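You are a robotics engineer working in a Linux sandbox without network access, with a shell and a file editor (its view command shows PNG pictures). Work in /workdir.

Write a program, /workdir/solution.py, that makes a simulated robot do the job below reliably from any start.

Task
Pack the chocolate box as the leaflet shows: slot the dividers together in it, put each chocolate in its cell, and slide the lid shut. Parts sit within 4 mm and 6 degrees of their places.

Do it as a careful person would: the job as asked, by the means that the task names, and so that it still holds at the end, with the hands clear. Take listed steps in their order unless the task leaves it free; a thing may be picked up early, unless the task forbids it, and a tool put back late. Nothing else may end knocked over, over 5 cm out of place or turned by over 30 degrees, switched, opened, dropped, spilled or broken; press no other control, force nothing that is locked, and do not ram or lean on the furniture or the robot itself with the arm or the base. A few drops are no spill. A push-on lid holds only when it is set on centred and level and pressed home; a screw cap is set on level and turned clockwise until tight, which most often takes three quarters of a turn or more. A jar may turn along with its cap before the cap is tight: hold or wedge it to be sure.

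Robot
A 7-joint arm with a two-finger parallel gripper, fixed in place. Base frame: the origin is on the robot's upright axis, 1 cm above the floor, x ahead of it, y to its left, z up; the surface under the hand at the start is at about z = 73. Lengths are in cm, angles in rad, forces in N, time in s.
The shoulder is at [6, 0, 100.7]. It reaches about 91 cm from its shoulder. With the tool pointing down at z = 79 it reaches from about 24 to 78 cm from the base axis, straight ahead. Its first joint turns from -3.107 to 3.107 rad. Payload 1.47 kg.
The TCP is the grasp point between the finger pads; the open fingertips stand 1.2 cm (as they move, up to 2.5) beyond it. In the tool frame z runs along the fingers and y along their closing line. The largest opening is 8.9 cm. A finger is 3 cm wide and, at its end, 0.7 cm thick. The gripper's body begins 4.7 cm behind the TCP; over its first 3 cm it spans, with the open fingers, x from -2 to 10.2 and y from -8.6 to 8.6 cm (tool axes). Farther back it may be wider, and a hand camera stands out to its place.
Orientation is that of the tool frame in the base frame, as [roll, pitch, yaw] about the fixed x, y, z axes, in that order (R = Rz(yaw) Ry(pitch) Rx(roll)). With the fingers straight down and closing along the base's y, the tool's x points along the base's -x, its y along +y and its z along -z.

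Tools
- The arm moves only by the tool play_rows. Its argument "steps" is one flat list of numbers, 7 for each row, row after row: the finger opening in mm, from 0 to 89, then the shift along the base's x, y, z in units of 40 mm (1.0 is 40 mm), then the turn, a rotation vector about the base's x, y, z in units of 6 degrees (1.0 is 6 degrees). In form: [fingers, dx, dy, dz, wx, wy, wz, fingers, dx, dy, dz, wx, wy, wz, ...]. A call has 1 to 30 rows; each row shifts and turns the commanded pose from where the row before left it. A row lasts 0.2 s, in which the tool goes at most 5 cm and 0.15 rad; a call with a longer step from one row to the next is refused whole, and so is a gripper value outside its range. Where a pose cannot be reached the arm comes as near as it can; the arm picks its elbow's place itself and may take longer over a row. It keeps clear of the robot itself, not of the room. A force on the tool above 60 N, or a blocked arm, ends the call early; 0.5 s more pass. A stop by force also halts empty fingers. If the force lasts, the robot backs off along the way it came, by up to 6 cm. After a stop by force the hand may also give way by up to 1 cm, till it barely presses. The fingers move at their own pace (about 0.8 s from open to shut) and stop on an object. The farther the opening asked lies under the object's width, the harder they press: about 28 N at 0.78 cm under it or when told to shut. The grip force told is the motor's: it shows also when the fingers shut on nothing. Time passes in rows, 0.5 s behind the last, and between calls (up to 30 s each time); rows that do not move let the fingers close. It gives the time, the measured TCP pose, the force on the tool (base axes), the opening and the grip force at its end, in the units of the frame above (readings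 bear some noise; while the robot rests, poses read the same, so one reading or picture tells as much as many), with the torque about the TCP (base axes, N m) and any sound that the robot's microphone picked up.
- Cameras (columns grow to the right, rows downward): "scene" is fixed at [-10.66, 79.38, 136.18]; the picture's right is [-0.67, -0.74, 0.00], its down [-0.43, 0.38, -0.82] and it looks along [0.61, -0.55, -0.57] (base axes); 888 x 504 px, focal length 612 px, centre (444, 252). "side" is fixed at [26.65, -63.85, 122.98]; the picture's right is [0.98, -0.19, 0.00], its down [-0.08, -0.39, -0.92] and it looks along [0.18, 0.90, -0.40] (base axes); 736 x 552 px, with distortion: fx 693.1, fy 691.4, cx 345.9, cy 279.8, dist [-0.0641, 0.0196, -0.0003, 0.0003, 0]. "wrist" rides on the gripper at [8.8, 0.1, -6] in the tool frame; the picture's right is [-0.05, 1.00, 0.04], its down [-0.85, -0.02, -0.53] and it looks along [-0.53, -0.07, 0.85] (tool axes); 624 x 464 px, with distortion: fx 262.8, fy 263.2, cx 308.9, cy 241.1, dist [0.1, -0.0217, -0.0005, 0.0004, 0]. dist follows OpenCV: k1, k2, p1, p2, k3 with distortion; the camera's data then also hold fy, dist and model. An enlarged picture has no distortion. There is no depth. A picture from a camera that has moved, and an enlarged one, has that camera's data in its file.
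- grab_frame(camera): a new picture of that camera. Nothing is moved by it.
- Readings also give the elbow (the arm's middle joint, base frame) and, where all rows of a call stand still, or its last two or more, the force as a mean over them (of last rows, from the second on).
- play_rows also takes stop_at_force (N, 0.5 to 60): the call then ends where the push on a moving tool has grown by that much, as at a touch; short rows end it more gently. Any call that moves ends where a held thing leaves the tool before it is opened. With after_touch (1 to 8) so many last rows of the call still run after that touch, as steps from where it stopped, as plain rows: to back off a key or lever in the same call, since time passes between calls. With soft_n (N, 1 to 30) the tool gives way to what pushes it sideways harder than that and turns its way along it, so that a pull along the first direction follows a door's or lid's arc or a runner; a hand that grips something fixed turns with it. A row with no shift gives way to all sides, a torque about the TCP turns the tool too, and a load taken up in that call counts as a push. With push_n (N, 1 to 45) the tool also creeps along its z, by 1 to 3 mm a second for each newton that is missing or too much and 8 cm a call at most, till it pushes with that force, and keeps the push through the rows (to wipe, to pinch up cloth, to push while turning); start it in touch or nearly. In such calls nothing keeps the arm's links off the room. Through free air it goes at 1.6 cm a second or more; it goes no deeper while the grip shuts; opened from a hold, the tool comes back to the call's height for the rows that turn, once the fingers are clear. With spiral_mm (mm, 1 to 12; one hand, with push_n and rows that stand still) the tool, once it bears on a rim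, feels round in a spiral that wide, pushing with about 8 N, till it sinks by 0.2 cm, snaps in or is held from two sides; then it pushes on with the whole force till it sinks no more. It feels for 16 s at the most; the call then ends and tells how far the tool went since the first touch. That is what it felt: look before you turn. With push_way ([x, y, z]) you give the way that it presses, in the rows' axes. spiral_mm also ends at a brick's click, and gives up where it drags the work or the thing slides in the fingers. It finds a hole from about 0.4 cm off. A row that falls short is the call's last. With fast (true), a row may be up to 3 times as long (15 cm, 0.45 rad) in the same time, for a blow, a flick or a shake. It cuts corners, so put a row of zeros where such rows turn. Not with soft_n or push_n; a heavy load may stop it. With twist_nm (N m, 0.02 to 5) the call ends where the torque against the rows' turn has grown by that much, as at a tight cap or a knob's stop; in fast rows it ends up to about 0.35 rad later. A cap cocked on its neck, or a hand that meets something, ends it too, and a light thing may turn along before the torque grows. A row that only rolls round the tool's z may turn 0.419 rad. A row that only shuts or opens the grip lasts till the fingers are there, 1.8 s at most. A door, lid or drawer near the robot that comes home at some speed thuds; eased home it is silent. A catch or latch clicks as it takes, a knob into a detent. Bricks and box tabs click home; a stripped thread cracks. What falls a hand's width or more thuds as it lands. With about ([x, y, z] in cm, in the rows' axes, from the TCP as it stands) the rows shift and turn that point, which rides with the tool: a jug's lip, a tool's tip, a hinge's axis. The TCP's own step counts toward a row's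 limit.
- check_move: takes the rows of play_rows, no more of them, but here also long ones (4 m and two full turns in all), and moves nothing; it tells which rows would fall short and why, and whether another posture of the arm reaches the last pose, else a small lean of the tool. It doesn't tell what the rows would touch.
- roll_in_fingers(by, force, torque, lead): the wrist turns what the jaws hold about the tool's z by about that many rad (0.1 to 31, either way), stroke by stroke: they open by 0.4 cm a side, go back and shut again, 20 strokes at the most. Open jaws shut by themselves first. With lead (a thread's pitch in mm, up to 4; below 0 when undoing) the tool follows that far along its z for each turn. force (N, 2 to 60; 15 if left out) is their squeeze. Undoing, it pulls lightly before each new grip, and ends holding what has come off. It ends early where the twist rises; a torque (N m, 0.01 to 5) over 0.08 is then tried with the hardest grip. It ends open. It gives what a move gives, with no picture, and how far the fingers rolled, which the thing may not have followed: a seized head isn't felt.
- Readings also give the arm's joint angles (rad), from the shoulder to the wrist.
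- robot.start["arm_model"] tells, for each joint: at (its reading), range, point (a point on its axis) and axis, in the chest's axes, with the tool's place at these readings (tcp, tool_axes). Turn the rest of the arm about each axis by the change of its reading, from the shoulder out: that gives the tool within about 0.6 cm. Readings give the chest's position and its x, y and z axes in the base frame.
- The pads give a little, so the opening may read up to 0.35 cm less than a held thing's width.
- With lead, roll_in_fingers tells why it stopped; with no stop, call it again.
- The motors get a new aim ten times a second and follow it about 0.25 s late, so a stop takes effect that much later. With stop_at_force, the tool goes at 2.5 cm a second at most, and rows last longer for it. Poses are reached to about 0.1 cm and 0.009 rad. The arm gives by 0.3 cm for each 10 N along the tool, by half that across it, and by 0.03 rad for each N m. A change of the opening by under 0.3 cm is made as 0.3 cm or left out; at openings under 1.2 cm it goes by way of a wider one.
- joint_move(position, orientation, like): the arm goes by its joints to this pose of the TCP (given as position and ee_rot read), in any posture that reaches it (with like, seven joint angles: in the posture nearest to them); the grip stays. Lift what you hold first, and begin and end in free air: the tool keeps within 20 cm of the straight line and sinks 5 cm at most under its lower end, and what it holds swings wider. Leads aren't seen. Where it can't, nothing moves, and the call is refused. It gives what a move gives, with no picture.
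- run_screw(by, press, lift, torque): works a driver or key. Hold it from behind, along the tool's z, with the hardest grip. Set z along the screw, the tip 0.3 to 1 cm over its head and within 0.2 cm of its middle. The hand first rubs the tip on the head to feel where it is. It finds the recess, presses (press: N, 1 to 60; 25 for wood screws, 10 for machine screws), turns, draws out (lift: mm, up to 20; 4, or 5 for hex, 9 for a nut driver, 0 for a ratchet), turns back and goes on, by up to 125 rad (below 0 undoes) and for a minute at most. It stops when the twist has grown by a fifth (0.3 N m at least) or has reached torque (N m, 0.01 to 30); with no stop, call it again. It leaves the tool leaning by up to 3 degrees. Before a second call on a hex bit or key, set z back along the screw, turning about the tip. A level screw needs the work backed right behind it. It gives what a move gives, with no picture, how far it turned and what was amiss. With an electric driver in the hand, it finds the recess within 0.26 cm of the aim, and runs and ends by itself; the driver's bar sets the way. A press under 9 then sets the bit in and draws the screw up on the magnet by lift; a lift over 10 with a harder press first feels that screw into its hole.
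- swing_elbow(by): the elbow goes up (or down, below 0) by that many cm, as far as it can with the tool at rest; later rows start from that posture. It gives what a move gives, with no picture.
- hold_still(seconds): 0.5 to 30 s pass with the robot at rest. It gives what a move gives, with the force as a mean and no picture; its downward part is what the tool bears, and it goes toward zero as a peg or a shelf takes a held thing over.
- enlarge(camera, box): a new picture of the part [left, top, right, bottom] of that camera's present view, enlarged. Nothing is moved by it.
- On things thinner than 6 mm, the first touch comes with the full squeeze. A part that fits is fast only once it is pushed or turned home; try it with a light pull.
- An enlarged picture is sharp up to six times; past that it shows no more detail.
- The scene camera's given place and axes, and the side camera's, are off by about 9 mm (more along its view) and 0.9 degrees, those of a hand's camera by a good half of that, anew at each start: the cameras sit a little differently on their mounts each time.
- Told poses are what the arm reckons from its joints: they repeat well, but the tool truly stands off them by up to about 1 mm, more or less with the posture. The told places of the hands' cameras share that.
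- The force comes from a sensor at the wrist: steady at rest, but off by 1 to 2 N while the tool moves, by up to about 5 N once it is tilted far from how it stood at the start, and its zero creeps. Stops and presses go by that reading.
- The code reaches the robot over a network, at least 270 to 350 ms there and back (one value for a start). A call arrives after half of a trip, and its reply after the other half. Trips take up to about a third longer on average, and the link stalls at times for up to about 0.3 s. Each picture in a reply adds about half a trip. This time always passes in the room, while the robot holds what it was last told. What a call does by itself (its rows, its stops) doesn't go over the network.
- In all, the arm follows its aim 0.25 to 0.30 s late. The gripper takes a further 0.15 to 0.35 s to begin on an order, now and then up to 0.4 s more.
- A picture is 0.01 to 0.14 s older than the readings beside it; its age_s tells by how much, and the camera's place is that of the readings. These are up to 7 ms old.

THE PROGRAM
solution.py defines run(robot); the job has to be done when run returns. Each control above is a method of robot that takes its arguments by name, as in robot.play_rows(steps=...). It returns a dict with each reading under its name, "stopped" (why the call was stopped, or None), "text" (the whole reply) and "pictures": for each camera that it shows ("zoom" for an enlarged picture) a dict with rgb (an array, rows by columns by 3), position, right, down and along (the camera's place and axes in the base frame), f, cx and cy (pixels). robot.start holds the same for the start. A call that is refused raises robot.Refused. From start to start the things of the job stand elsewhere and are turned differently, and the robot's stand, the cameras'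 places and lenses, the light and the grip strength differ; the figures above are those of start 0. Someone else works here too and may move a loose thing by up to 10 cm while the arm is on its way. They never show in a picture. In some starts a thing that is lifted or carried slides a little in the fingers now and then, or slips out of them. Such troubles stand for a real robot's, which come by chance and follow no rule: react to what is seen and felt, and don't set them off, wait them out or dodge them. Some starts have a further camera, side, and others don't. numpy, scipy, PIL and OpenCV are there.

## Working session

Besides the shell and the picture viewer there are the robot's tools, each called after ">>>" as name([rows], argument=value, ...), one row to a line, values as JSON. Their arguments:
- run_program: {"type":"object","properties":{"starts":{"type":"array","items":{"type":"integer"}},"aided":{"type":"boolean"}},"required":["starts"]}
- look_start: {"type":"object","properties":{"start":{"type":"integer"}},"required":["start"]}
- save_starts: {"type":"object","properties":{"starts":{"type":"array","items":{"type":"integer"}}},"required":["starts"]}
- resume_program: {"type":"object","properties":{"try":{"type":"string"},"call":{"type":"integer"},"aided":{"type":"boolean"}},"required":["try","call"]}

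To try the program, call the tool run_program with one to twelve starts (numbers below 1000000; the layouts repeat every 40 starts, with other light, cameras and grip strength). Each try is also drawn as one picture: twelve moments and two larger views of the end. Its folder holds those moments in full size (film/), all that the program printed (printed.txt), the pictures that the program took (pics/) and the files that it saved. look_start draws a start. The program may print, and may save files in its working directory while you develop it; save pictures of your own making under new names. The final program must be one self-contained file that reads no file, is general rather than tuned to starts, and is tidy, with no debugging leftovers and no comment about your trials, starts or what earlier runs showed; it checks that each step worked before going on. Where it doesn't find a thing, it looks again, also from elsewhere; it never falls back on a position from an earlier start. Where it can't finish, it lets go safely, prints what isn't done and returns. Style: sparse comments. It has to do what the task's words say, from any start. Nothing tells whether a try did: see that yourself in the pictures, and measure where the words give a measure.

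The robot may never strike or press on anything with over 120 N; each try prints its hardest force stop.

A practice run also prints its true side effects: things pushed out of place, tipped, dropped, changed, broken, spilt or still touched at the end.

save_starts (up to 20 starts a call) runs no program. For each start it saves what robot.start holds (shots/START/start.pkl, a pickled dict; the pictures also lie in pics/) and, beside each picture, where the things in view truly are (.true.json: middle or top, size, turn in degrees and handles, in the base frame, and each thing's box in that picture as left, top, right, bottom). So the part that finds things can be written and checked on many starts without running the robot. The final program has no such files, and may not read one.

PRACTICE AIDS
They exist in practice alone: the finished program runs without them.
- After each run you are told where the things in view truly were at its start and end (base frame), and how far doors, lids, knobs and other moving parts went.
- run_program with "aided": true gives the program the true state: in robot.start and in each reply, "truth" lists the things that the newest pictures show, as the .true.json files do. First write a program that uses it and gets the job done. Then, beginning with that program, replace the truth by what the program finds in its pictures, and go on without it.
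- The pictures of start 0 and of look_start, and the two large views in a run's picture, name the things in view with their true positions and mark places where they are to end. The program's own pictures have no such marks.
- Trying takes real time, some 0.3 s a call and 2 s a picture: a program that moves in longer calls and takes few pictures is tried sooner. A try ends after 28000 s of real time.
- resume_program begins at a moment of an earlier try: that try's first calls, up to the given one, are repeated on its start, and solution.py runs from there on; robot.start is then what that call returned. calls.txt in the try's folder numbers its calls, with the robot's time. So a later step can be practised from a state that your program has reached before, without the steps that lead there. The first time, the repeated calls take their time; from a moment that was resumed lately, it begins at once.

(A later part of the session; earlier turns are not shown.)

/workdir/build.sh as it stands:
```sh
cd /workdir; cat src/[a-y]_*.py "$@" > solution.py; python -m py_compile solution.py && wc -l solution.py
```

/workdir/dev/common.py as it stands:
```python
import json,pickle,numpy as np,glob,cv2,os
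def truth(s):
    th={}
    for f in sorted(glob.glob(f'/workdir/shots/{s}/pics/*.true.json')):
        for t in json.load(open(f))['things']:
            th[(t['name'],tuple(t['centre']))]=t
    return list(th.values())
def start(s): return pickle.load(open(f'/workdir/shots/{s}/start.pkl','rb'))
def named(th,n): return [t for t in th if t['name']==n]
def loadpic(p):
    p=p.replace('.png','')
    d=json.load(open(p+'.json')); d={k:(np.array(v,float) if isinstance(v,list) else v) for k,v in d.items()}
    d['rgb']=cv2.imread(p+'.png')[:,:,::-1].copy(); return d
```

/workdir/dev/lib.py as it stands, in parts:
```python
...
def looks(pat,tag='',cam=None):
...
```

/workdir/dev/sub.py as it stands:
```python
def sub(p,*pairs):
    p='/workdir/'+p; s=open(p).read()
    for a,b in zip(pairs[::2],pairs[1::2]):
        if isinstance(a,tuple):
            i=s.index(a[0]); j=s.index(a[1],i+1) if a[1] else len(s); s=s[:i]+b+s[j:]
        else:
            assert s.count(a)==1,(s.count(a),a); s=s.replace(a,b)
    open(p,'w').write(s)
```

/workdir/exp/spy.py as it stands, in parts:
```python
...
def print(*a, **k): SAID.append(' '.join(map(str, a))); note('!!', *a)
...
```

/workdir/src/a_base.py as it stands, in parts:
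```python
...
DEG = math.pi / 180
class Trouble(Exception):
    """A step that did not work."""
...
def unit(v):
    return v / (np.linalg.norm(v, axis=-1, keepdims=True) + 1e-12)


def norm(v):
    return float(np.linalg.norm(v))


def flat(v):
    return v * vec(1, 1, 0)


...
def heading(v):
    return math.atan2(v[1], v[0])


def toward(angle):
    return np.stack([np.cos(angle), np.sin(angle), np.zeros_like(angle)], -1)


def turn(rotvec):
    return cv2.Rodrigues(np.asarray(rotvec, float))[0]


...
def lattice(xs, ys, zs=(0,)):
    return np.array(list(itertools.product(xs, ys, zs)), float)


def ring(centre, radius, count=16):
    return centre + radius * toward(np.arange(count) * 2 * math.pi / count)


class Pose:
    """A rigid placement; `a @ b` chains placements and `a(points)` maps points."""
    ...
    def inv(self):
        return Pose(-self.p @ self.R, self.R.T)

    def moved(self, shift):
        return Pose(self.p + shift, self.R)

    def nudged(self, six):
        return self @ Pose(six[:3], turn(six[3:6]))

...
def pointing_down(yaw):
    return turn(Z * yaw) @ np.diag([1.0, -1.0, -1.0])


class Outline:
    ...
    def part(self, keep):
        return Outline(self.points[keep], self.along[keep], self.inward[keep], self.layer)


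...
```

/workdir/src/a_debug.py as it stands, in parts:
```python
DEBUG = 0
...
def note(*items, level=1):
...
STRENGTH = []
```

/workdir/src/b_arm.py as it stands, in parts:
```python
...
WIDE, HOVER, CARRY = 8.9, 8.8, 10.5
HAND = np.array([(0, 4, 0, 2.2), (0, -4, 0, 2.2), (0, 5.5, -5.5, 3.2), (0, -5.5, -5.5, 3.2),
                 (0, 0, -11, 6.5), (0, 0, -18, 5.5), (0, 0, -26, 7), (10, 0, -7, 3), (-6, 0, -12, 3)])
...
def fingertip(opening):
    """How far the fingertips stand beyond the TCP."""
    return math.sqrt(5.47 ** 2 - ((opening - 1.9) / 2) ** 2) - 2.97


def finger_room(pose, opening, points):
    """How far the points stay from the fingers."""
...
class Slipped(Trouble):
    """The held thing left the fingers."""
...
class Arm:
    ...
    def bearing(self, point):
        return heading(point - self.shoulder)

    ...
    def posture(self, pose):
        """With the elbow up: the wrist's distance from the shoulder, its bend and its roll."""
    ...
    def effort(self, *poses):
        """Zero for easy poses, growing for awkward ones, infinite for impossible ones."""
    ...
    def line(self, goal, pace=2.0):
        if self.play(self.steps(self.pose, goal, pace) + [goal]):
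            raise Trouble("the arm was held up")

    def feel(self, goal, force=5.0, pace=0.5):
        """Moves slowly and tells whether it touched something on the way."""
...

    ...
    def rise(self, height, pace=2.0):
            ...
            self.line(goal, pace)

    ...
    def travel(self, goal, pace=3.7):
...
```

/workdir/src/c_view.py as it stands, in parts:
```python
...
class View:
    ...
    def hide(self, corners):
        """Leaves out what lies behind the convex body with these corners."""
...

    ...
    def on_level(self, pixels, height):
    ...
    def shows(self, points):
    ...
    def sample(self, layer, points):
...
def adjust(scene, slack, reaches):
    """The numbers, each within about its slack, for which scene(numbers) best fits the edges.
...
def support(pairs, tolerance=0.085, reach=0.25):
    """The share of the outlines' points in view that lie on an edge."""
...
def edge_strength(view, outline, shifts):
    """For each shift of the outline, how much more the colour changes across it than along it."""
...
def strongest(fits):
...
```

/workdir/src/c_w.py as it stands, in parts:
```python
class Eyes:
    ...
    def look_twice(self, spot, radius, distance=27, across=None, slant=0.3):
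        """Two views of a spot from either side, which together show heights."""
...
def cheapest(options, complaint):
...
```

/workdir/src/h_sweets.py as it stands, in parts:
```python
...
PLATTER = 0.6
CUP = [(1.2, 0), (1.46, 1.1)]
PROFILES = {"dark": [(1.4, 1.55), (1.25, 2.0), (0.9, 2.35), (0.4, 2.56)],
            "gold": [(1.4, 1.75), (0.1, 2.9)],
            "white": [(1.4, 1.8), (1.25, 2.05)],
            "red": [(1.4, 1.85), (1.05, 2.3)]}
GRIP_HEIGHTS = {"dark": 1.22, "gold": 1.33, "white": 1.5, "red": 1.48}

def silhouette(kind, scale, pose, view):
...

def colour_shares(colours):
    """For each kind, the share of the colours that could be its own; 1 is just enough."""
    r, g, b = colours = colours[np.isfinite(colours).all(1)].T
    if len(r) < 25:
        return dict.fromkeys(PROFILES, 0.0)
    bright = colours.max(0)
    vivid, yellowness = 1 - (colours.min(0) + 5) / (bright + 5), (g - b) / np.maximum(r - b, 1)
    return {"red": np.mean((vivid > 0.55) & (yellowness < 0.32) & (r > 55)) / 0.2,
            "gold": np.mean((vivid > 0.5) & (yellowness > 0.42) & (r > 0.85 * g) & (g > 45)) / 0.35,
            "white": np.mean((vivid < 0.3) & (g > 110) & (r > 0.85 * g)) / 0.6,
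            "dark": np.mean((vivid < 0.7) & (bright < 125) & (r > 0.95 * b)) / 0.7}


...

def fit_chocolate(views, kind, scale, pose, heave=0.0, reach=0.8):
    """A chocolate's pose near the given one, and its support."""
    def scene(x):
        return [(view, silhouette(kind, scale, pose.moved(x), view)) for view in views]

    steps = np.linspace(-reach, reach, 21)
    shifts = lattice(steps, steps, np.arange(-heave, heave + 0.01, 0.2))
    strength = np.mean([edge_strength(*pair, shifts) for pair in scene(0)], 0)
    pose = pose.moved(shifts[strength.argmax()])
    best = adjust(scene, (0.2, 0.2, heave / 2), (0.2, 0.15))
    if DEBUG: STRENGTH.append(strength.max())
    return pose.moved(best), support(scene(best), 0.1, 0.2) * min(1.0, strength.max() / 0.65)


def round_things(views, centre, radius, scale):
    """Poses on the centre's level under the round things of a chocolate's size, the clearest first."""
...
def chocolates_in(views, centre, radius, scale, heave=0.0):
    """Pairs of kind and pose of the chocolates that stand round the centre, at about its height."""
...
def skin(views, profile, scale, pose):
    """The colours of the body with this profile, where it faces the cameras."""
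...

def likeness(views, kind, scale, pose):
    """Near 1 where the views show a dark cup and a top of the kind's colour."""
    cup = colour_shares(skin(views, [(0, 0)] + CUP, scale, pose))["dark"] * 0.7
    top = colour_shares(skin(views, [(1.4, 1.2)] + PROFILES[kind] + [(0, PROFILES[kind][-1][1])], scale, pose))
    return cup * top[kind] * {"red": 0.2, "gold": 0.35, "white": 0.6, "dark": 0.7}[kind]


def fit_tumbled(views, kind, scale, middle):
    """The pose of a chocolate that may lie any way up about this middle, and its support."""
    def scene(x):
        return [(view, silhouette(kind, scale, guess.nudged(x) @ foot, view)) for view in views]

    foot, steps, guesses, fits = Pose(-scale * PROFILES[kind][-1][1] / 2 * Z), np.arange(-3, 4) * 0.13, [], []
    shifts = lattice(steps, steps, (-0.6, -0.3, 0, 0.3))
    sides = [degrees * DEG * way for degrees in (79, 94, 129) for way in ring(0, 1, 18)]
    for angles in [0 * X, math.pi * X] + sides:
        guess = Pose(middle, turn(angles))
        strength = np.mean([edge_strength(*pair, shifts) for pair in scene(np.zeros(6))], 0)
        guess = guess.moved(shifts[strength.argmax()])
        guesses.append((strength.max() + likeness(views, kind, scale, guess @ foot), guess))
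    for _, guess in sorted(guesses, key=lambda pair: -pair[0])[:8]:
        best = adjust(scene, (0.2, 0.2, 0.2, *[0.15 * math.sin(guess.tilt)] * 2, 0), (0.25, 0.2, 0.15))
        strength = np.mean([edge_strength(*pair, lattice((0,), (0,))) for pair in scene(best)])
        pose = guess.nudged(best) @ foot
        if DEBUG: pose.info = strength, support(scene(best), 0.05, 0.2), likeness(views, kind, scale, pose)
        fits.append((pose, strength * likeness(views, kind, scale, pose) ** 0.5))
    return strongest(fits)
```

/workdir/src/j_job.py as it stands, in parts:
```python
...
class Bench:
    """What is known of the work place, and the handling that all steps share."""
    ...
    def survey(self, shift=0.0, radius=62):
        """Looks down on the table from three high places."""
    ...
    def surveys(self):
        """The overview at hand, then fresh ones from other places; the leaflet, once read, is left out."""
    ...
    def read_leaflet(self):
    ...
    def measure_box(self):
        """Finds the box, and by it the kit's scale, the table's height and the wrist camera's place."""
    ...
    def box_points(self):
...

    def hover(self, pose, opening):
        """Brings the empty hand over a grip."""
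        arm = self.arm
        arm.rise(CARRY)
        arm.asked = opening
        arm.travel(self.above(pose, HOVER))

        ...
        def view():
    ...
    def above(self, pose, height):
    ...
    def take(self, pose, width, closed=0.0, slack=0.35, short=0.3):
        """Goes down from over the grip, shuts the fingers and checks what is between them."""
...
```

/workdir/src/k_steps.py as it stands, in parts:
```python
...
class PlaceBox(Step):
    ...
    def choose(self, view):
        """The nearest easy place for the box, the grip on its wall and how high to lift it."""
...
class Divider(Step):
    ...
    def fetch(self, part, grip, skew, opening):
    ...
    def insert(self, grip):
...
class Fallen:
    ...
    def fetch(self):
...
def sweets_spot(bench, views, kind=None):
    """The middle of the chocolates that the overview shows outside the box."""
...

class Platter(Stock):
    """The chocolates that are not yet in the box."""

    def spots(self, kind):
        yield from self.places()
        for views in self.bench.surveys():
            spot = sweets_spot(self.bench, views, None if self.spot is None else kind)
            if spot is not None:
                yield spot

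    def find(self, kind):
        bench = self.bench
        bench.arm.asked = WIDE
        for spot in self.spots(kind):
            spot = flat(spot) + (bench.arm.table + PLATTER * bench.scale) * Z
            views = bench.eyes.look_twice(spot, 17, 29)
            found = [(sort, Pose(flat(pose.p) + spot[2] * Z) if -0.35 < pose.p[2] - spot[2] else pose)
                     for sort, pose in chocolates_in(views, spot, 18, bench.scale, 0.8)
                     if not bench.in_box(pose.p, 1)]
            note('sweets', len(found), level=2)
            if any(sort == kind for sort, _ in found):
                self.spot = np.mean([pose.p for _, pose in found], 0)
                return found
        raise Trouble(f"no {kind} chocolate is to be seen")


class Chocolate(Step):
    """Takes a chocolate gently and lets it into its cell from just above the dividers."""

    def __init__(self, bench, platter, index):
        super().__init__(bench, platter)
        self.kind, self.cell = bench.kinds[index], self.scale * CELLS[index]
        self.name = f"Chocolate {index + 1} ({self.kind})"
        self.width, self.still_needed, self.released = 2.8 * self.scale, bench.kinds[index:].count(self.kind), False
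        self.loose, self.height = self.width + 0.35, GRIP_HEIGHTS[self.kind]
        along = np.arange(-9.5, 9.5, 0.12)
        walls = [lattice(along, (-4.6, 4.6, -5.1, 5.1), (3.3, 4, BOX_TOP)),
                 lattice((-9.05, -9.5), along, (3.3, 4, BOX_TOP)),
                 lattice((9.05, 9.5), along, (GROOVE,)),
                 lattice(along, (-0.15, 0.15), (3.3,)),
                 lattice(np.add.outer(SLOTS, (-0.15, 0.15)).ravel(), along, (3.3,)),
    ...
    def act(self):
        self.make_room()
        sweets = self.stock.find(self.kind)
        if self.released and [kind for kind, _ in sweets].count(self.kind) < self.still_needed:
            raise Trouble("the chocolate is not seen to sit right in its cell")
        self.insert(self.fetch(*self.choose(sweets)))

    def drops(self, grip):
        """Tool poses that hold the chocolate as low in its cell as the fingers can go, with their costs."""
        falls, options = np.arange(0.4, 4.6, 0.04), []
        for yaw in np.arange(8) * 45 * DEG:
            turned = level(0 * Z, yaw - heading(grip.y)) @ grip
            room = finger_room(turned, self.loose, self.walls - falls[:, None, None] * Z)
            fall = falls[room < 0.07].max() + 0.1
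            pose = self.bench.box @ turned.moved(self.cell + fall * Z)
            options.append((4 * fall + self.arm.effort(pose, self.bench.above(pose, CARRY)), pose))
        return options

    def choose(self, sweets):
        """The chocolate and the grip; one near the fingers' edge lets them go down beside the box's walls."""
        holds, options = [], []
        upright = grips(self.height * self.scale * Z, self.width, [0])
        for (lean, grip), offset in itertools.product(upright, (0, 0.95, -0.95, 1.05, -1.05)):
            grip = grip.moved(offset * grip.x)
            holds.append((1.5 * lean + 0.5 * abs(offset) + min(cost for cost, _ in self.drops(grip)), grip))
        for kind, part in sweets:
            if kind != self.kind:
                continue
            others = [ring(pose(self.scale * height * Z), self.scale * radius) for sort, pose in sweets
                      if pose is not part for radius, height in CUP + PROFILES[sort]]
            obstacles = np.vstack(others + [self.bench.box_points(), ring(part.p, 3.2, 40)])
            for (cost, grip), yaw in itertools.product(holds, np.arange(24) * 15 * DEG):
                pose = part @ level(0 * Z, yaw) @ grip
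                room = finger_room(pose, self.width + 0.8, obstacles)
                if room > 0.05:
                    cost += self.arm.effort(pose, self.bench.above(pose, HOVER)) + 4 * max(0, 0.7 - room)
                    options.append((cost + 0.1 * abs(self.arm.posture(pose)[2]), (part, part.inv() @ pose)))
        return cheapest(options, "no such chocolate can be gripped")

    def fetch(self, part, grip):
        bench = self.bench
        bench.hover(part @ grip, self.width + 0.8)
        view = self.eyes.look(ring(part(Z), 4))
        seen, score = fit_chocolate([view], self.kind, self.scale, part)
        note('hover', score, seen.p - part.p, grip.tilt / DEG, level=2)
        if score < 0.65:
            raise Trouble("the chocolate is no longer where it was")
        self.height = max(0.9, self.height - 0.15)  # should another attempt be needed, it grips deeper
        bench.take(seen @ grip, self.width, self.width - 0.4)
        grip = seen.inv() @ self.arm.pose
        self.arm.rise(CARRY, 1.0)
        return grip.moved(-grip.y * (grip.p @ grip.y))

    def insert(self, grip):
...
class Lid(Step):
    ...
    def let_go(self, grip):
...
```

View /workdir/viz/m.png

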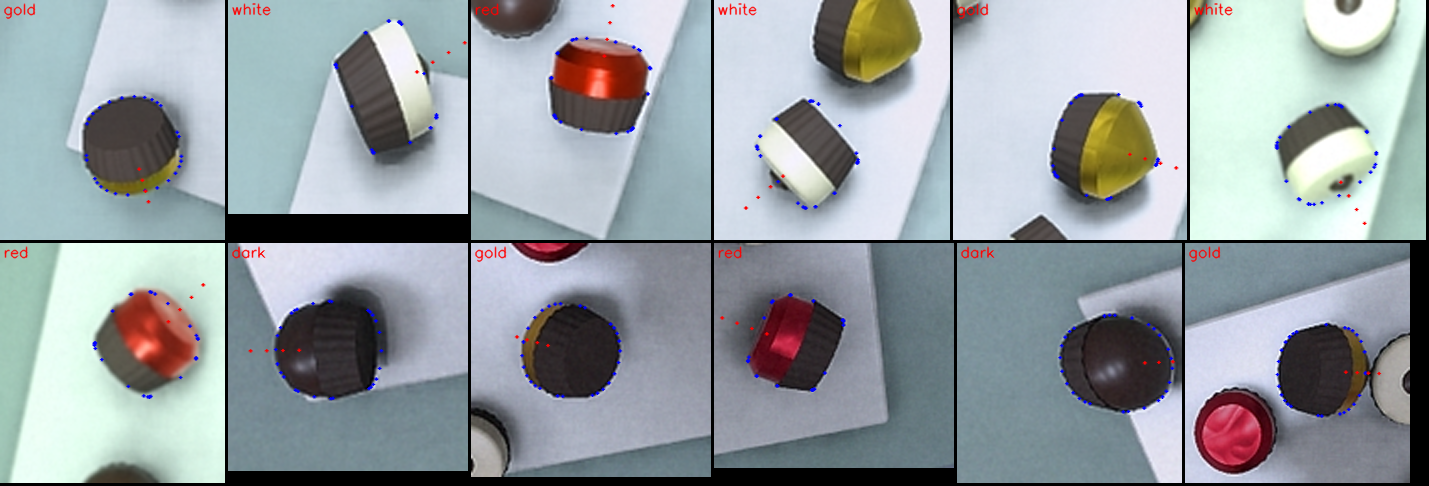

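```bash
cd /workdir && python - <<'E'
import sys; sys.path.insert(0,'dev')
from sub import sub
sub('src/h_sweets.py',
('def colour_shares(','def fit_chocolate'),
'''def colour_matches(colours):
    """For each kind, which of the colours that were in view could be its own."""
    r, g, b = colours = colours[np.isfinite(colours).all(1)].T
    bright = colours.max(0)
    vivid, yellowness = 1 - (colours.min(0) + 5) / (bright + 5), (g - b) / np.maximum(r - b, 1)
    return {"red": (vivid > 0.55) & (yellowness < 0.32) & (r > 55),
            "gold": (vivid > 0.5) & (yellowness > 0.42) & (r > 0.85 * g) & (g > 45),
            "white": (vivid < 0.3) & (g > 110) & (r > 0.85 * g),
            "dark": (vivid < 0.7) & (bright < 125) & (r > 0.95 * b)}


def kind_at(views, pose, scale):
    """The kind of standing chocolate whose colour the views show at this place, if any."""
    spots = np.vstack([pose(scale * ring(1.85 * Z, radius)) for radius in (0.6, 0.85, 1.1, 1.2)])
    matches = colour_matches(np.vstack([view.sample(view.colour, spots) for view in views]))
    if len(matches["red"]) < 25:
        return None
    enough = {"red": 0.2, "gold": 0.35, "white": 0.6, "dark": 0.7}
    kind, share = strongest((kind, matches[kind].mean() / least) for kind, least in enough.items())
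    return kind if share > 1 else None


''',
('def likeness(',None),
'''def likeness(views, kind, scale, pose):
    """Near 1 where the views show a dark cup and a top of the kind's colour."""
    cup = colour_matches(skin(views, [(0, 0)] + CUP, scale, pose))
    top = colour_matches(skin(views, [(1.4, 1.2)] + PROFILES[kind] + [(0, PROFILES[kind][-1][1])], scale, pose))
    return math.prod(np.mean(np.append(matches, [0.8] * 10)) for matches in (cup["dark"], top[kind]))


def fit_tumbled(views, kind, scale, middle):
    """The kind, pose and support of a chocolate that may lie any way up about this middle."""
    def scene(x):
        return [(view, silhouette(kind, scale, guess.nudged(x) @ foot, view)) for view in views]

    foot, steps, guesses, fits = Pose(-scale * PROFILES[kind][-1][1] / 2 * Z), np.arange(-3, 4) * 0.13, [], []
    shifts = lattice(steps, steps, (-0.6, -0.3, 0, 0.3))
    for degrees in RESTING_TILTS[kind]:
        for way in ring(0, 1, 18 if degrees % 180 else 1):
            guess = Pose(middle, turn(degrees * DEG * way))
            strength = np.mean([edge_strength(*pair, shifts) for pair in scene(np.zeros(6))], 0)
            guess = guess.moved(shifts[strength.argmax()])
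            guesses.append((strength.max() + likeness(views, kind, scale, guess @ foot) + (degrees == 0), guess))
    for _, guess in sorted(guesses, key=lambda pair: -pair[0])[:7]:
        best = adjust(scene, (0.2, 0.2, 0.2, *[0.15 * math.sin(guess.tilt)] * 2, 0), (0.25, 0.2, 0.15))
        pose, strength = guess.nudged(best) @ foot, np.mean([edge_strength(*pair, 0 * shifts[:1]) for pair in scene(best)])
        score = strength * math.sqrt(likeness(views, kind, scale, pose) * support(scene(best), 0.07, 0.2))
        fits.append((kind, pose, score * (1.15 if pose.z[2] > 0.9 else 1)))
    if DEBUG: STRENGTH.append(fits)
    return strongest(fits)


def tumbled_in(views, centre, radius, scale, wanted, enough=0.35):
    """Pairs of kind and pose of the chocolates that lie tipped over where `wanted` is true of their place."""
    fits = []
    for spot in round_things(views, centre, radius, scale)[:14]:
        middle = spot(1.3 * scale * Z)
        disc = np.vstack([ring(middle, size) for size in (0.4, 0.8, 1.1)])
        cup = colour_matches(np.vstack([view.sample(view.colour, disc) for view in views]))["dark"]
        if wanted(middle) and cup.sum() > 0.12 * len(disc) * len(views):
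            fits.append(strongest(fit_tumbled(views, kind, scale, middle) for kind in PROFILES))
    fits.sort(key=lambda found: -found[-1])
    note('tumbled', [(kind, math.acos(pose.z[2] * 0.999) // DEG, score) for kind, pose, score in fits])
    return [(kind, pose) for kind, pose, score in fits if score > enough and pose.z[2] < 0.9]
''',
'GRIP_HEIGHTS = ','RESTING_TILTS = {"dark": (0, 79, 94), "gold": (0, 79, 94, 129), "white": (0, 79, 94, 165), "red": (0, 79, 94, 180)}\nGRIP_HEIGHTS = ')
E
cd dev; cat > t_tip.py <<'E'
from lib import *
import lib; lib.DEBUG=1
for d in sorted(glob.glob('/workdir/runs/051*')):
    Ls=list(looks(d.split('/')[-1],'look_twice'))[-4:]; V=[l.view for l in Ls]; s=Ls[0].scale
    T={tuple(t['centre']):t for l in Ls for t in l.truth if 'praline' in t['name'] or 'truffle' in t['name']}
    c=flat(np.mean(list(T),0))+(Ls[0].table+.6*s)*Z
    def show(V,c,r):
        STRENGTH.clear(); t0=time.time(); tumbled_in(V,c,r,s,lambda p:1); out=[]
        for i in range(0,len(STRENGTH),4):
            F=sum(STRENGTH[i:i+4],[]); up=strongest([f for f in F if f[1].z[2]>.9]); k,p,sc=strongest([f for f in F if f[1].z[2]<.9])
            t=min(T.values(),key=lambda t:norm(t['centre']-p(1.2*Z))); t=t if norm(t['centre']-p(1.2*Z))<1.5 else dict(name='-',tilt='')
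            out.append('%s%s: up %s %.2f, %s%d %.2f'%(t['name'][0],t['tilt'],up[0][0],up[2],k[0],math.acos(p.z[2]*.999)/DEG,sc))
        print(' | '.join(out),'%.0fs'%(time.time()-t0))
    show(V,c,18)
    for l in list(looks(d.split('/')[-1],'survey'))[-3:]:
        fr=Pose(*l.leaflet[0]); l.view.hide(fr(lattice(*l.leaflet[1].T[:2])))
        print('   ov',end=' '); show([l.view],l.view.on_level([l.view.centre*(1,.8)],c[2])[0],34)
E
OMP_NUM_THREADS=1 OPENBLAS_NUM_THREADS=1 python t_tip.py
```

```text
d0: up d 0.87, d84 0.56 | d0: up d 0.87, w166 0.62 | r79: up r 0.53, r79 0.85 | g129: up d 0.71, d72 0.71 | g79: up g 0.46, g80 0.59 | w94: up d 0.30, w95 0.45 | w94: up d 0.31, w91 0.66 13s
   ov d0: up d 0.81, w164 0.84 | d0: up d 0.97, w164 0.63 | g129: up d 0.97, w165 0.85 | r79: up r 0.66, r81 0.70 | g79: up d 0.55, d88 0.50 | w94: up w 0.41, w84 0.68 | w94: up w 0.32, w74 0.45 | -: up d 0.19, d88 0.35 | -: up d 0.17, d80 0.27 | -: up d 0.10, d93 0.24 5s
   ov d0: up d 0.78, w165 0.76 | d0: up d 0.72, g134 0.81 | g129: up d 0.76, w164 0.66 | r79: up d 0.49, g133 0.60 | w94: up d 0.35, w164 0.56 | -: up d 0.24, d93 0.42 | -: up d 0.28, d76 0.35 | -: up d 0.16, d80 0.18 | -: up d 0.21, d77 0.35 | -: up d 0.21, d75 0.31 5s
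   ov -: up d 0.34, d78 0.37 | -: up d 0.26, d80 0.39 | -: up d 0.28, d91 0.34 | -: up d 0.22, d81 0.30 | -: up d 0.24, w164 0.22 | -: up d 0.23, d82 0.35 | -: up w 0.22, w78 0.35 | -: up w 0.17, w91 0.22 | -: up d 0.16, d93 0.25 5s
g0: up g 0.63, w165 0.38 | r79: up r 0.45, r87 0.54 | d0: up d 0.91, d92 0.56 | d0: up d 0.94, d98 0.67 | g0: up g 0.61, d82 0.38 | w79: up w 0.33, w79 0.58 11s
   ov d0: up d 0.58, r177 0.53 | r79: up r 0.64, r81 0.53 | d0: up d 0.63, w164 0.71 | w79: up w 0.31, w90 0.40 | -: up d 0.15, w164 0.18 | -: up d 0.24, d77 0.32 | -: up d 0.31, g129 0.32 | -: up d 0.17, d94 0.21 4s
   ov d0: up d 0.63, r177 0.55 | r79: up w 0.42, w164 0.47 | d0: up d 0.67, w164 0.65 | w79: up w 0.43, w93 0.39 | -: up d 0.10, w75 0.16 | -: up d 0.14, w80 0.23 | -: up d 0.16, d90 0.25 | -: up d 0.31, d78 0.34 4s
   ov d0: up d 0.67, g130 0.71 | -: up d 0.41, d75 0.40 | r79: up d 0.55, g129 0.64 | g0: up g 0.16, d78 0.32 | -: up w 0.07, g130 0.10 | -: up w 0.14, d95 0.19 | -: up d 0.24, w164 0.32 | -: up d 0.16, d94 0.19 | -: up w 0.20, w77 0.29 5s
g129: up d 0.62, g129 0.69 | d79: up d 0.75, d81 0.84 | r95: up d 0.44, r95 0.75 | d79: up d 0.55, d88 0.73 | g129: up d 0.69, d74 0.69 | w0: up w 0.52, w82 0.31 | w0: up w 0.62, w98 0.38 13s
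   ov r0: up r 0.89, w164 0.48 | g129: up d 0.97, w164 0.85 | d79: up d 0.85, w164 0.80 | r95: up d 0.71, r99 0.63 | g129: up d 0.82, w164 0.73 | d79: up d 0.78, d81 0.69 | w0: up w 0.57, w96 0.47 | w0: up w 0.57, w91 0.31 | -: up d 0.27, d78 0.42 5s
   ov d79: up d 0.78, d75 0.70 | d79: up d 0.83, d92 0.78 | g129: up d 0.67, g128 0.61 | w0: up w 0.22, w79 0.23 | -: up d 0.23, d79 0.25 | -: up d 0.17, d79 0.24 | -: up d 0.15, d79 0.17 4s
   ov -: up d 0.36, d80 0.29 | -: up d 0.27, d93 0.43 | -: up d 0.21, d78 0.34 | -: up d 0.26, w164 0.24 | -: up w 0.12, d80 0.32 | -: up d 0.22, w164 0.27 | -: up w 0.18, w87 0.34 | -: up d 0.24, w94 0.24 | -: up d 0.36, d79 0.34 | -: up w 0.22, w93 0.26 5s
```

```bash
cd /workdir && python - <<'E'
import sys; sys.path.insert(0,'dev')
from sub import sub
sub('src/h_sweets.py',
'''        pose, strength = guess.nudged(best) @ foot, np.mean([edge_strength(*pair, 0 * shifts[:1]) for pair in scene(best)])
''','''        pose = guess.nudged(best) @ foot
        strength = np.mean([edge_strength(*pair, np.zeros((1, 3))) for pair in scene(best)])
''',
('def tumbled_in(',None),
'''def tumbled_in(views, centre, radius, scale, ignored):
    """Pairs of kind and pose of the chocolates round the centre, any way up, the clearest first."""
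    fits = []
    for spot in round_things(views, centre, radius, scale)[:16]:
        middle = spot(1.3 * scale * Z)
        disc = np.vstack([ring(middle, size) for size in (0.4, 0.8, 1.0, 1.2)])
        matches = colour_matches(np.vstack([view.sample(view.colour, disc) for view in views]))
        if not ignored(middle) and matches["dark"].sum() > 0.12 * len(disc) * len(views):
            kinds = [kind for kind in ("red", "gold") if matches[kind].mean() > 0.04] or ("white", "dark")
            fits.append(strongest(fit_tumbled(views, kind, scale, middle) for kind in kinds))
    fits.sort(key=lambda found: -found[-1])
    note('tumbled', [(kind, math.acos(pose.z[2] * 0.999) // DEG, score) for kind, pose, score in fits])
    return [(kind, pose) for kind, pose, score in fits if score > (0.5 if kind == "dark" else 0.35)]
''')
sub('src/j_job.py','''    def hover(self, pose, opening):''','''    def hand_room(self, pose):
        """The distance of the hand's body from the box."""
        gaps = np.linalg.norm(pose(HAND[2:, :3]) - self.box_points()[:, None], axis=2)
        return (gaps - HAND[2:, 3]).min()

    def hover(self, pose, opening):''')
sub('src/k_steps.py',
('class Platter(Stock):','class Chocolate(Step)'),
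'''class Platter(Stock):
    """The chocolates that are not yet in the box."""

    def __init__(self, bench):
        super().__init__(bench)
        self.level, self.vacated = bench.arm.table + PLATTER * bench.scale, []

    def in_box(self, point):
        return self.bench.in_box(point, 0.3)

    def spots(self, kind):
        yield from self.places()
        for views in self.bench.surveys():
            spot = sweets_spot(self.bench, views, None if self.spot is None else kind)
            if spot is not None:
                yield spot
            looked = [] if spot is None else [spot]
            for view in views:
                middle = view.on_level([view.centre * (1, 0.8)], self.level)[0]
                for _, pose in tumbled_in([view], middle - 0.3 * Z, 34, self.bench.scale, self.in_box):
                    if all(norm(pose.p - other) > 11 for other in looked) and len(looked) < 5:
                        looked.append(pose.p)
                        yield pose.p

    def find(self, kind):
        """The chocolates at a place where one of this kind stands or any lies tipped over."""
        bench = self.bench
        bench.arm.asked = WIDE
        for spot in self.spots(kind):
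            usual, spot = self.spot is None or spot is self.spot, flat(spot) + self.level * Z
            views = bench.eyes.look_twice(spot, 17, 29)
            found = [(sort, Pose(flat(pose.p) + self.level * Z) if -0.35 < pose.p[2] - self.level else pose)
                     for sort, pose in chocolates_in(views, spot, 18, bench.scale, 0.8) if not self.in_box(pose.p)]
            note('sweets', len(found), level=2)
            tipped = [] if usual and kind in dict(found) else self.tipped(views, spot)
            if tipped:
                return tipped + [pair for pair in found if all(norm(pair[1](Z) - pose(Z)) > 2 for _, pose in tipped)]
            if kind in dict(found):
                if usual or len(found) > 1:
                    self.spot, self.lost = np.mean([pose.p for _, pose in found], 0), None
                return found
        raise Trouble(f"no {kind} chocolate is to be seen")

    def tipped(self, views, spot):
        bench = self.bench
        views = views + bench.eyes.look_twice(spot, 17, 29, toward(bench.arm.bearing(spot)))
        found = tumbled_in(views, spot - 0.2 * Z, 18, bench.scale, self.in_box)
        return [(kind, pose) for kind, pose in found
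                if pose.z[2] < 0.9 and sum(view.shows(ring(pose(Z), 1.5)).all() for view in views) > 2]


''',
'''    """Takes a chocolate gently and lets it into its cell from just above the dividers."""
''','''    """Takes a chocolate gently and lets it into its cell from just above the dividers."""

    tries = 9
''',
'''        if self.released and [kind''','''        if sweets[0][1].z[2] < 0.9:
            return self.stand_up(*sweets[0], sweets)
        if self.released and [kind''',
'''        self.insert(self.fetch(*self.choose(sweets)))
''','''        self.insert(self.fetch(*self.choose(sweets)))

    def surface(self, kind, pose):
        return pose(self.scale * np.vstack([ring(height * Z, radius) for radius, height in CUP + PROFILES[kind]]))

    def obstacles(self, wanted, sweets):
        others = [self.surface(kind, pose) for kind, pose in sweets if pose is not wanted]
        return np.vstack(others + [self.bench.box_points()])

    def stand_up(self, kind, part, sweets):
        """Takes a tipped chocolate across its axis and leans the hand over, so that it comes to stand."""
        bench, arm, opening = self.bench, self.arm, self.width + 0.9
        middle, obstacles = part(1.3 * self.scale * Z), self.obstacles(part, sweets)
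        places = [(0, spot + 1.6 * Z) for spot in self.stock.vacated] + [(5, middle + 0.3 * Z)]

        def hold(spot, yaw, lean):
            pose = Pose(spot, pointing_down(yaw) @ turn(Y * lean * DEG)) @ Pose((0.6, 0, 0.45 - fingertip(self.width)))
            room = min(finger_room(pose, opening, obstacles), bench.hand_room(pose),
                       np.linalg.norm(obstacles - spot, axis=1).min() - 1.2)
            cost = arm.effort(pose.moved(0.5 * Z), bench.above(pose, CARRY)) + 0.1 * abs(arm.posture(pose)[2])
            return cost + 4 * max(0, 0.8 - room) if room > 0 else math.inf, pose

        options = []
        for steep, mild in itertools.product((50, 40), (-22, -15)):
            for about, first, last in ((math.pi, steep, mild), (0, mild, steep)):
                cost, pick = hold(middle, heading(part.z) + about, first)
                for (price, spot), yaw in itertools.product(places, np.arange(12) * 30 * DEG):
                    more, goal = hold(spot, yaw, last)
                    options.append((cost + more + price + (mild - steep) / 4, (pick, goal, spot[2] - 1.4)))
        pick, goal, floor = cheapest(options, "the tipped chocolate cannot be got at")
        goal = goal.moved((floor - self.surface(kind, goal @ pick.inv() @ part)[:, 2].min()) * Z)
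        note('stand up', kind, math.acos(part.z[2] * 0.999) / DEG, middle, pick.tilt / DEG, goal.tilt / DEG, goal.p)
        self.stock.lost = middle
        bench.hover(pick, opening)
        bench.take(pick, self.width, self.width - 0.33, slack=0.45)
        arm.rise(CARRY, 1.0)
        arm.travel(bench.above(goal, CARRY), 2.5)
        arm.feel(goal, 4.5)
        bench.let_go(opening)
        self.stock.lost = goal(2 * Z)
''',
('            others = [ring(pose(self.scale','            for (cost, grip), yaw in'),
'''            obstacles = np.vstack([self.obstacles(part, sweets), ring(part.p, 3.2, 40)])
''',
'''            raise Trouble("the chocolate is no longer where it was")
''','''            self.stock.lost = part.p
            raise Trouble("the chocolate is no longer where it was")
''',
'''        grip = seen.inv() @ self.arm.pose
''','''        grip = seen.inv() @ self.arm.pose
        self.stock.vacated.append(seen.p)
''')
E
cat > exp/tip2.py <<'E'


def run(robot):
    """Drops each chocolate once on its way, tipped, and lets the step recover."""
    bench = Bench(robot); arm = bench.arm
    bench.survey(); bench.read_leaflet(); bench.measure_box()
    platter = Platter(bench); rng = np.random.default_rng(int(bench.box.p[0] * 100))
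    for index in range(8):
        c = Chocolate(bench, platter, index); real = c.insert
        def insert(grip):
            c.insert = real
            try:
                p = arm.pose.p + (0.35 * flat(platter.spot - arm.pose.p))
                if index % 2:
                    p = flat(bench.box.p + 15 * unit(flat(platter.spot - bench.box.p)) + 3 * toward(arm.bearing(bench.box.p))) + p[2] * Z
                R = pointing_down(arm.bearing(p) + rng.uniform(-1.2, 1.2)) @ turn(Y * 58 * DEG)
                arm.travel(Pose(p, R), 2.5); arm.line(arm.pose.moved(-rng.uniform(2, 4) * Z))
                bench.let_go(4)
            except Slipped: print('real slip')
            bench.source = arm.pose, 4
            raise Slipped('lost on purpose')
        c.insert = insert
        try: c.run()
        except Trouble as t: print('FAILED', t)
    print('done')
E
cd dev; sed -i 's/tumbled_in(V,c,r,s,lambda p:1); out=\[\]/F=tumbled_in(V,c,r,s,lambda p:0); print(NOTES[-1]); return/' t_tip.py; OMP_NUM_THREADS=1 OPENBLAS_NUM_THREADS=1 python t_tip.py | sed 's/\.00//g'; cd ..; bash build.sh exp/tip2.py exp/spy.py
```

```text
#0 tumbled [[dark 2 0.87] [dark 2 0.87] [red 79 0.85] [dark 2 0.71] [white 91 0.66] [gold 80 0.59] [white 95 0.45]]
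   ov #0 tumbled [[dark 2 0.97] [dark 2 0.97] [white 164 0.84] [red 2 0.77] [red 81 0.70] [white 84 0.68] [gold 77 0.49] [white 74 0.45] [dark 88 0.35] [white 2 0.30] [dark 80 0.27] [dark 93 0.24]]
   ov #0 tumbled [[dark 2 0.78] [dark 2 0.72] [red 76 0.57] [white 164 0.56] [gold 131 0.47] [dark 93 0.42] [dark 77 0.35] [dark 76 0.35] [dark 75 0.31] [dark 80 0.18] [dark 94 0.15]]
   ov #0 tumbled [[dark 80 0.39] [dark 78 0.37] [white 78 0.35] [dark 82 0.35] [dark 91 0.34] [dark 81 0.30] [dark 90 0.30] [dark 93 0.25] [dark 2 0.24] [white 91 0.22]]
#0 tumbled [[dark 2 0.94] [dark 2 0.91] [gold 2 0.63] [gold 2 0.61] [white 79 0.58] [red 2 0.54] [red 87 0.54]]
   ov #0 tumbled [[white 164 0.71] [red 2 0.64] [dark 2 0.58] [white 90 0.40] [dark 77 0.32] [dark 2 0.31] [dark 94 0.21] [dark 94 0.19] [white 164 0.18]]
   ov #0 tumbled [[dark 2 0.67] [dark 2 0.63] [white 2 0.43] [red 177 0.39] [dark 78 0.34] [dark 90 0.25] [dark 97 0.25] [white 80 0.23] [white 75 0.16]]
   ov #0 tumbled [[dark 2 0.67] [dark 2 0.41] [red 78 0.39] [white 164 0.32] [white 77 0.29] [gold 78 0.27] [dark 94 0.19] [dark 95 0.19] [white 76 0.09]]
#0 tumbled [[dark 81 0.84] [red 95 0.75] [dark 88 0.73] [gold 129 0.69] [dark 2 0.69] [white 2 0.62] [white 2 0.52]]
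   ov #0 tumbled [[dark 2 0.97] [red 2 0.89] [dark 2 0.85] [dark 2 0.82] [dark 2 0.78] [red 99 0.63] [dark 78 0.42] [dark 96 0.27]]
   ov #0 tumbled [[dark 2 0.83] [dark 2 0.78] [dark 2 0.67] [dark 79 0.25] [dark 79 0.24] [white 79 0.23] [dark 79 0.17]]
   ov #0 tumbled [[dark 93 0.43] [dark 2 0.36] [dark 2 0.36] [dark 78 0.34] [white 87 0.34] [dark 80 0.32] [dark 78 0.29] [white 164 0.27] [white 93 0.26] [dark 2 0.26] [dark 2 0.24]]
2430 solution.py
```

```bash
cd /workdir && ls && wc -l src/*.py && cat build.sh && cat exp/tip2.py && cat dev/t_tip.py
```

```text
__pycache__
build.sh
dev
exp
final.py
pics
runs
shots
solution.py
src
start0
viz
   147 src/a_base.py
    18 src/a_debug.py
   216 src/b_arm.py
   218 src/c_view.py
    72 src/c_w.py
    27 src/d_kit.py
    61 src/e_leaflet.py
    75 src/f_box.py
   120 src/g_dividers.py
    52 src/g_fallen.py
   146 src/h_sweets.py
   241 src/j_job.py
   977 src/k_steps.py
  2370 total
cd /workdir; cat src/[a-y]_*.py "$@" > solution.py; python -m py_compile solution.py && wc -l solution.py


def run(robot):
    """Drops each chocolate once on its way, tipped, and lets the step recover."""
    bench = Bench(robot); arm = bench.arm
    bench.survey(); bench.read_leaflet(); bench.measure_box()
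    platter = Platter(bench); rng = np.random.default_rng(int(bench.box.p[0] * 100))
    for index in range(8):
        c = Chocolate(bench, platter, index); real = c.insert
        def insert(grip):
            c.insert = real
            try:
                p = arm.pose.p + (0.35 * flat(platter.spot - arm.pose.p))
                if index % 2:
                    p = flat(bench.box.p + 15 * unit(flat(platter.spot - bench.box.p)) + 3 * toward(arm.bearing(bench.box.p))) + p[2] * Z
                R = pointing_down(arm.bearing(p) + rng.uniform(-1.2, 1.2)) @ turn(Y * 58 * DEG)
                arm.travel(Pose(p, R), 2.5); arm.line(arm.pose.moved(-rng.uniform(2, 4) * Z))
                bench.let_go(4)
            except Slipped: print('real slip')
            bench.source = arm.pose, 4
            raise Slipped('lost on purpose')
        c.insert = insert
        try: c.run()
        except Trouble as t: print('FAILED', t)
    print('done')
from lib import *
import lib; lib.DEBUG=1
for d in sorted(glob.glob('/workdir/runs/051*')):
    Ls=list(looks(d.split('/')[-1],'look_twice'))[-4:]; V=[l.view for l in Ls]; s=Ls[0].scale
    T={tuple(t['centre']):t for l in Ls for t in l.truth if 'praline' in t['name'] or 'truffle' in t['name']}
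    c=flat(np.mean(list(T),0))+(Ls[0].table+.6*s)*Z
    def show(V,c,r):
        STRENGTH.clear(); t0=time.time(); F=tumbled_in(V,c,r,s,lambda p:0); print(NOTES[-1]); return
        for i in range(0,len(STRENGTH),4):
            F=sum(STRENGTH[i:i+4],[]); up=strongest([f for f in F if f[1].z[2]>.9]); k,p,sc=strongest([f for f in F if f[1].z[2]<.9])
            t=min(T.values(),key=lambda t:norm(t['centre']-p(1.2*Z))); t=t if norm(t['centre']-p(1.2*Z))<1.5 else dict(name='-',tilt='')
            out.append('%s%s: up %s %.2f, %s%d %.2f'%(t['name'][0],t['tilt'],up[0][0],up[2],k[0],math.acos(p.z[2]*.999)/DEG,sc))
        print(' | '.join(out),'%.0fs'%(time.time()-t0))
    show(V,c,18)
    for l in list(looks(d.split('/')[-1],'survey'))[-3:]:
        fr=Pose(*l.leaflet[0]); l.view.hide(fr(lattice(*l.leaflet[1].T[:2])))
        print('   ov',end=' '); show([l.view],l.view.on_level([l.view.centre*(1,.8)],c[2])[0],34)
```

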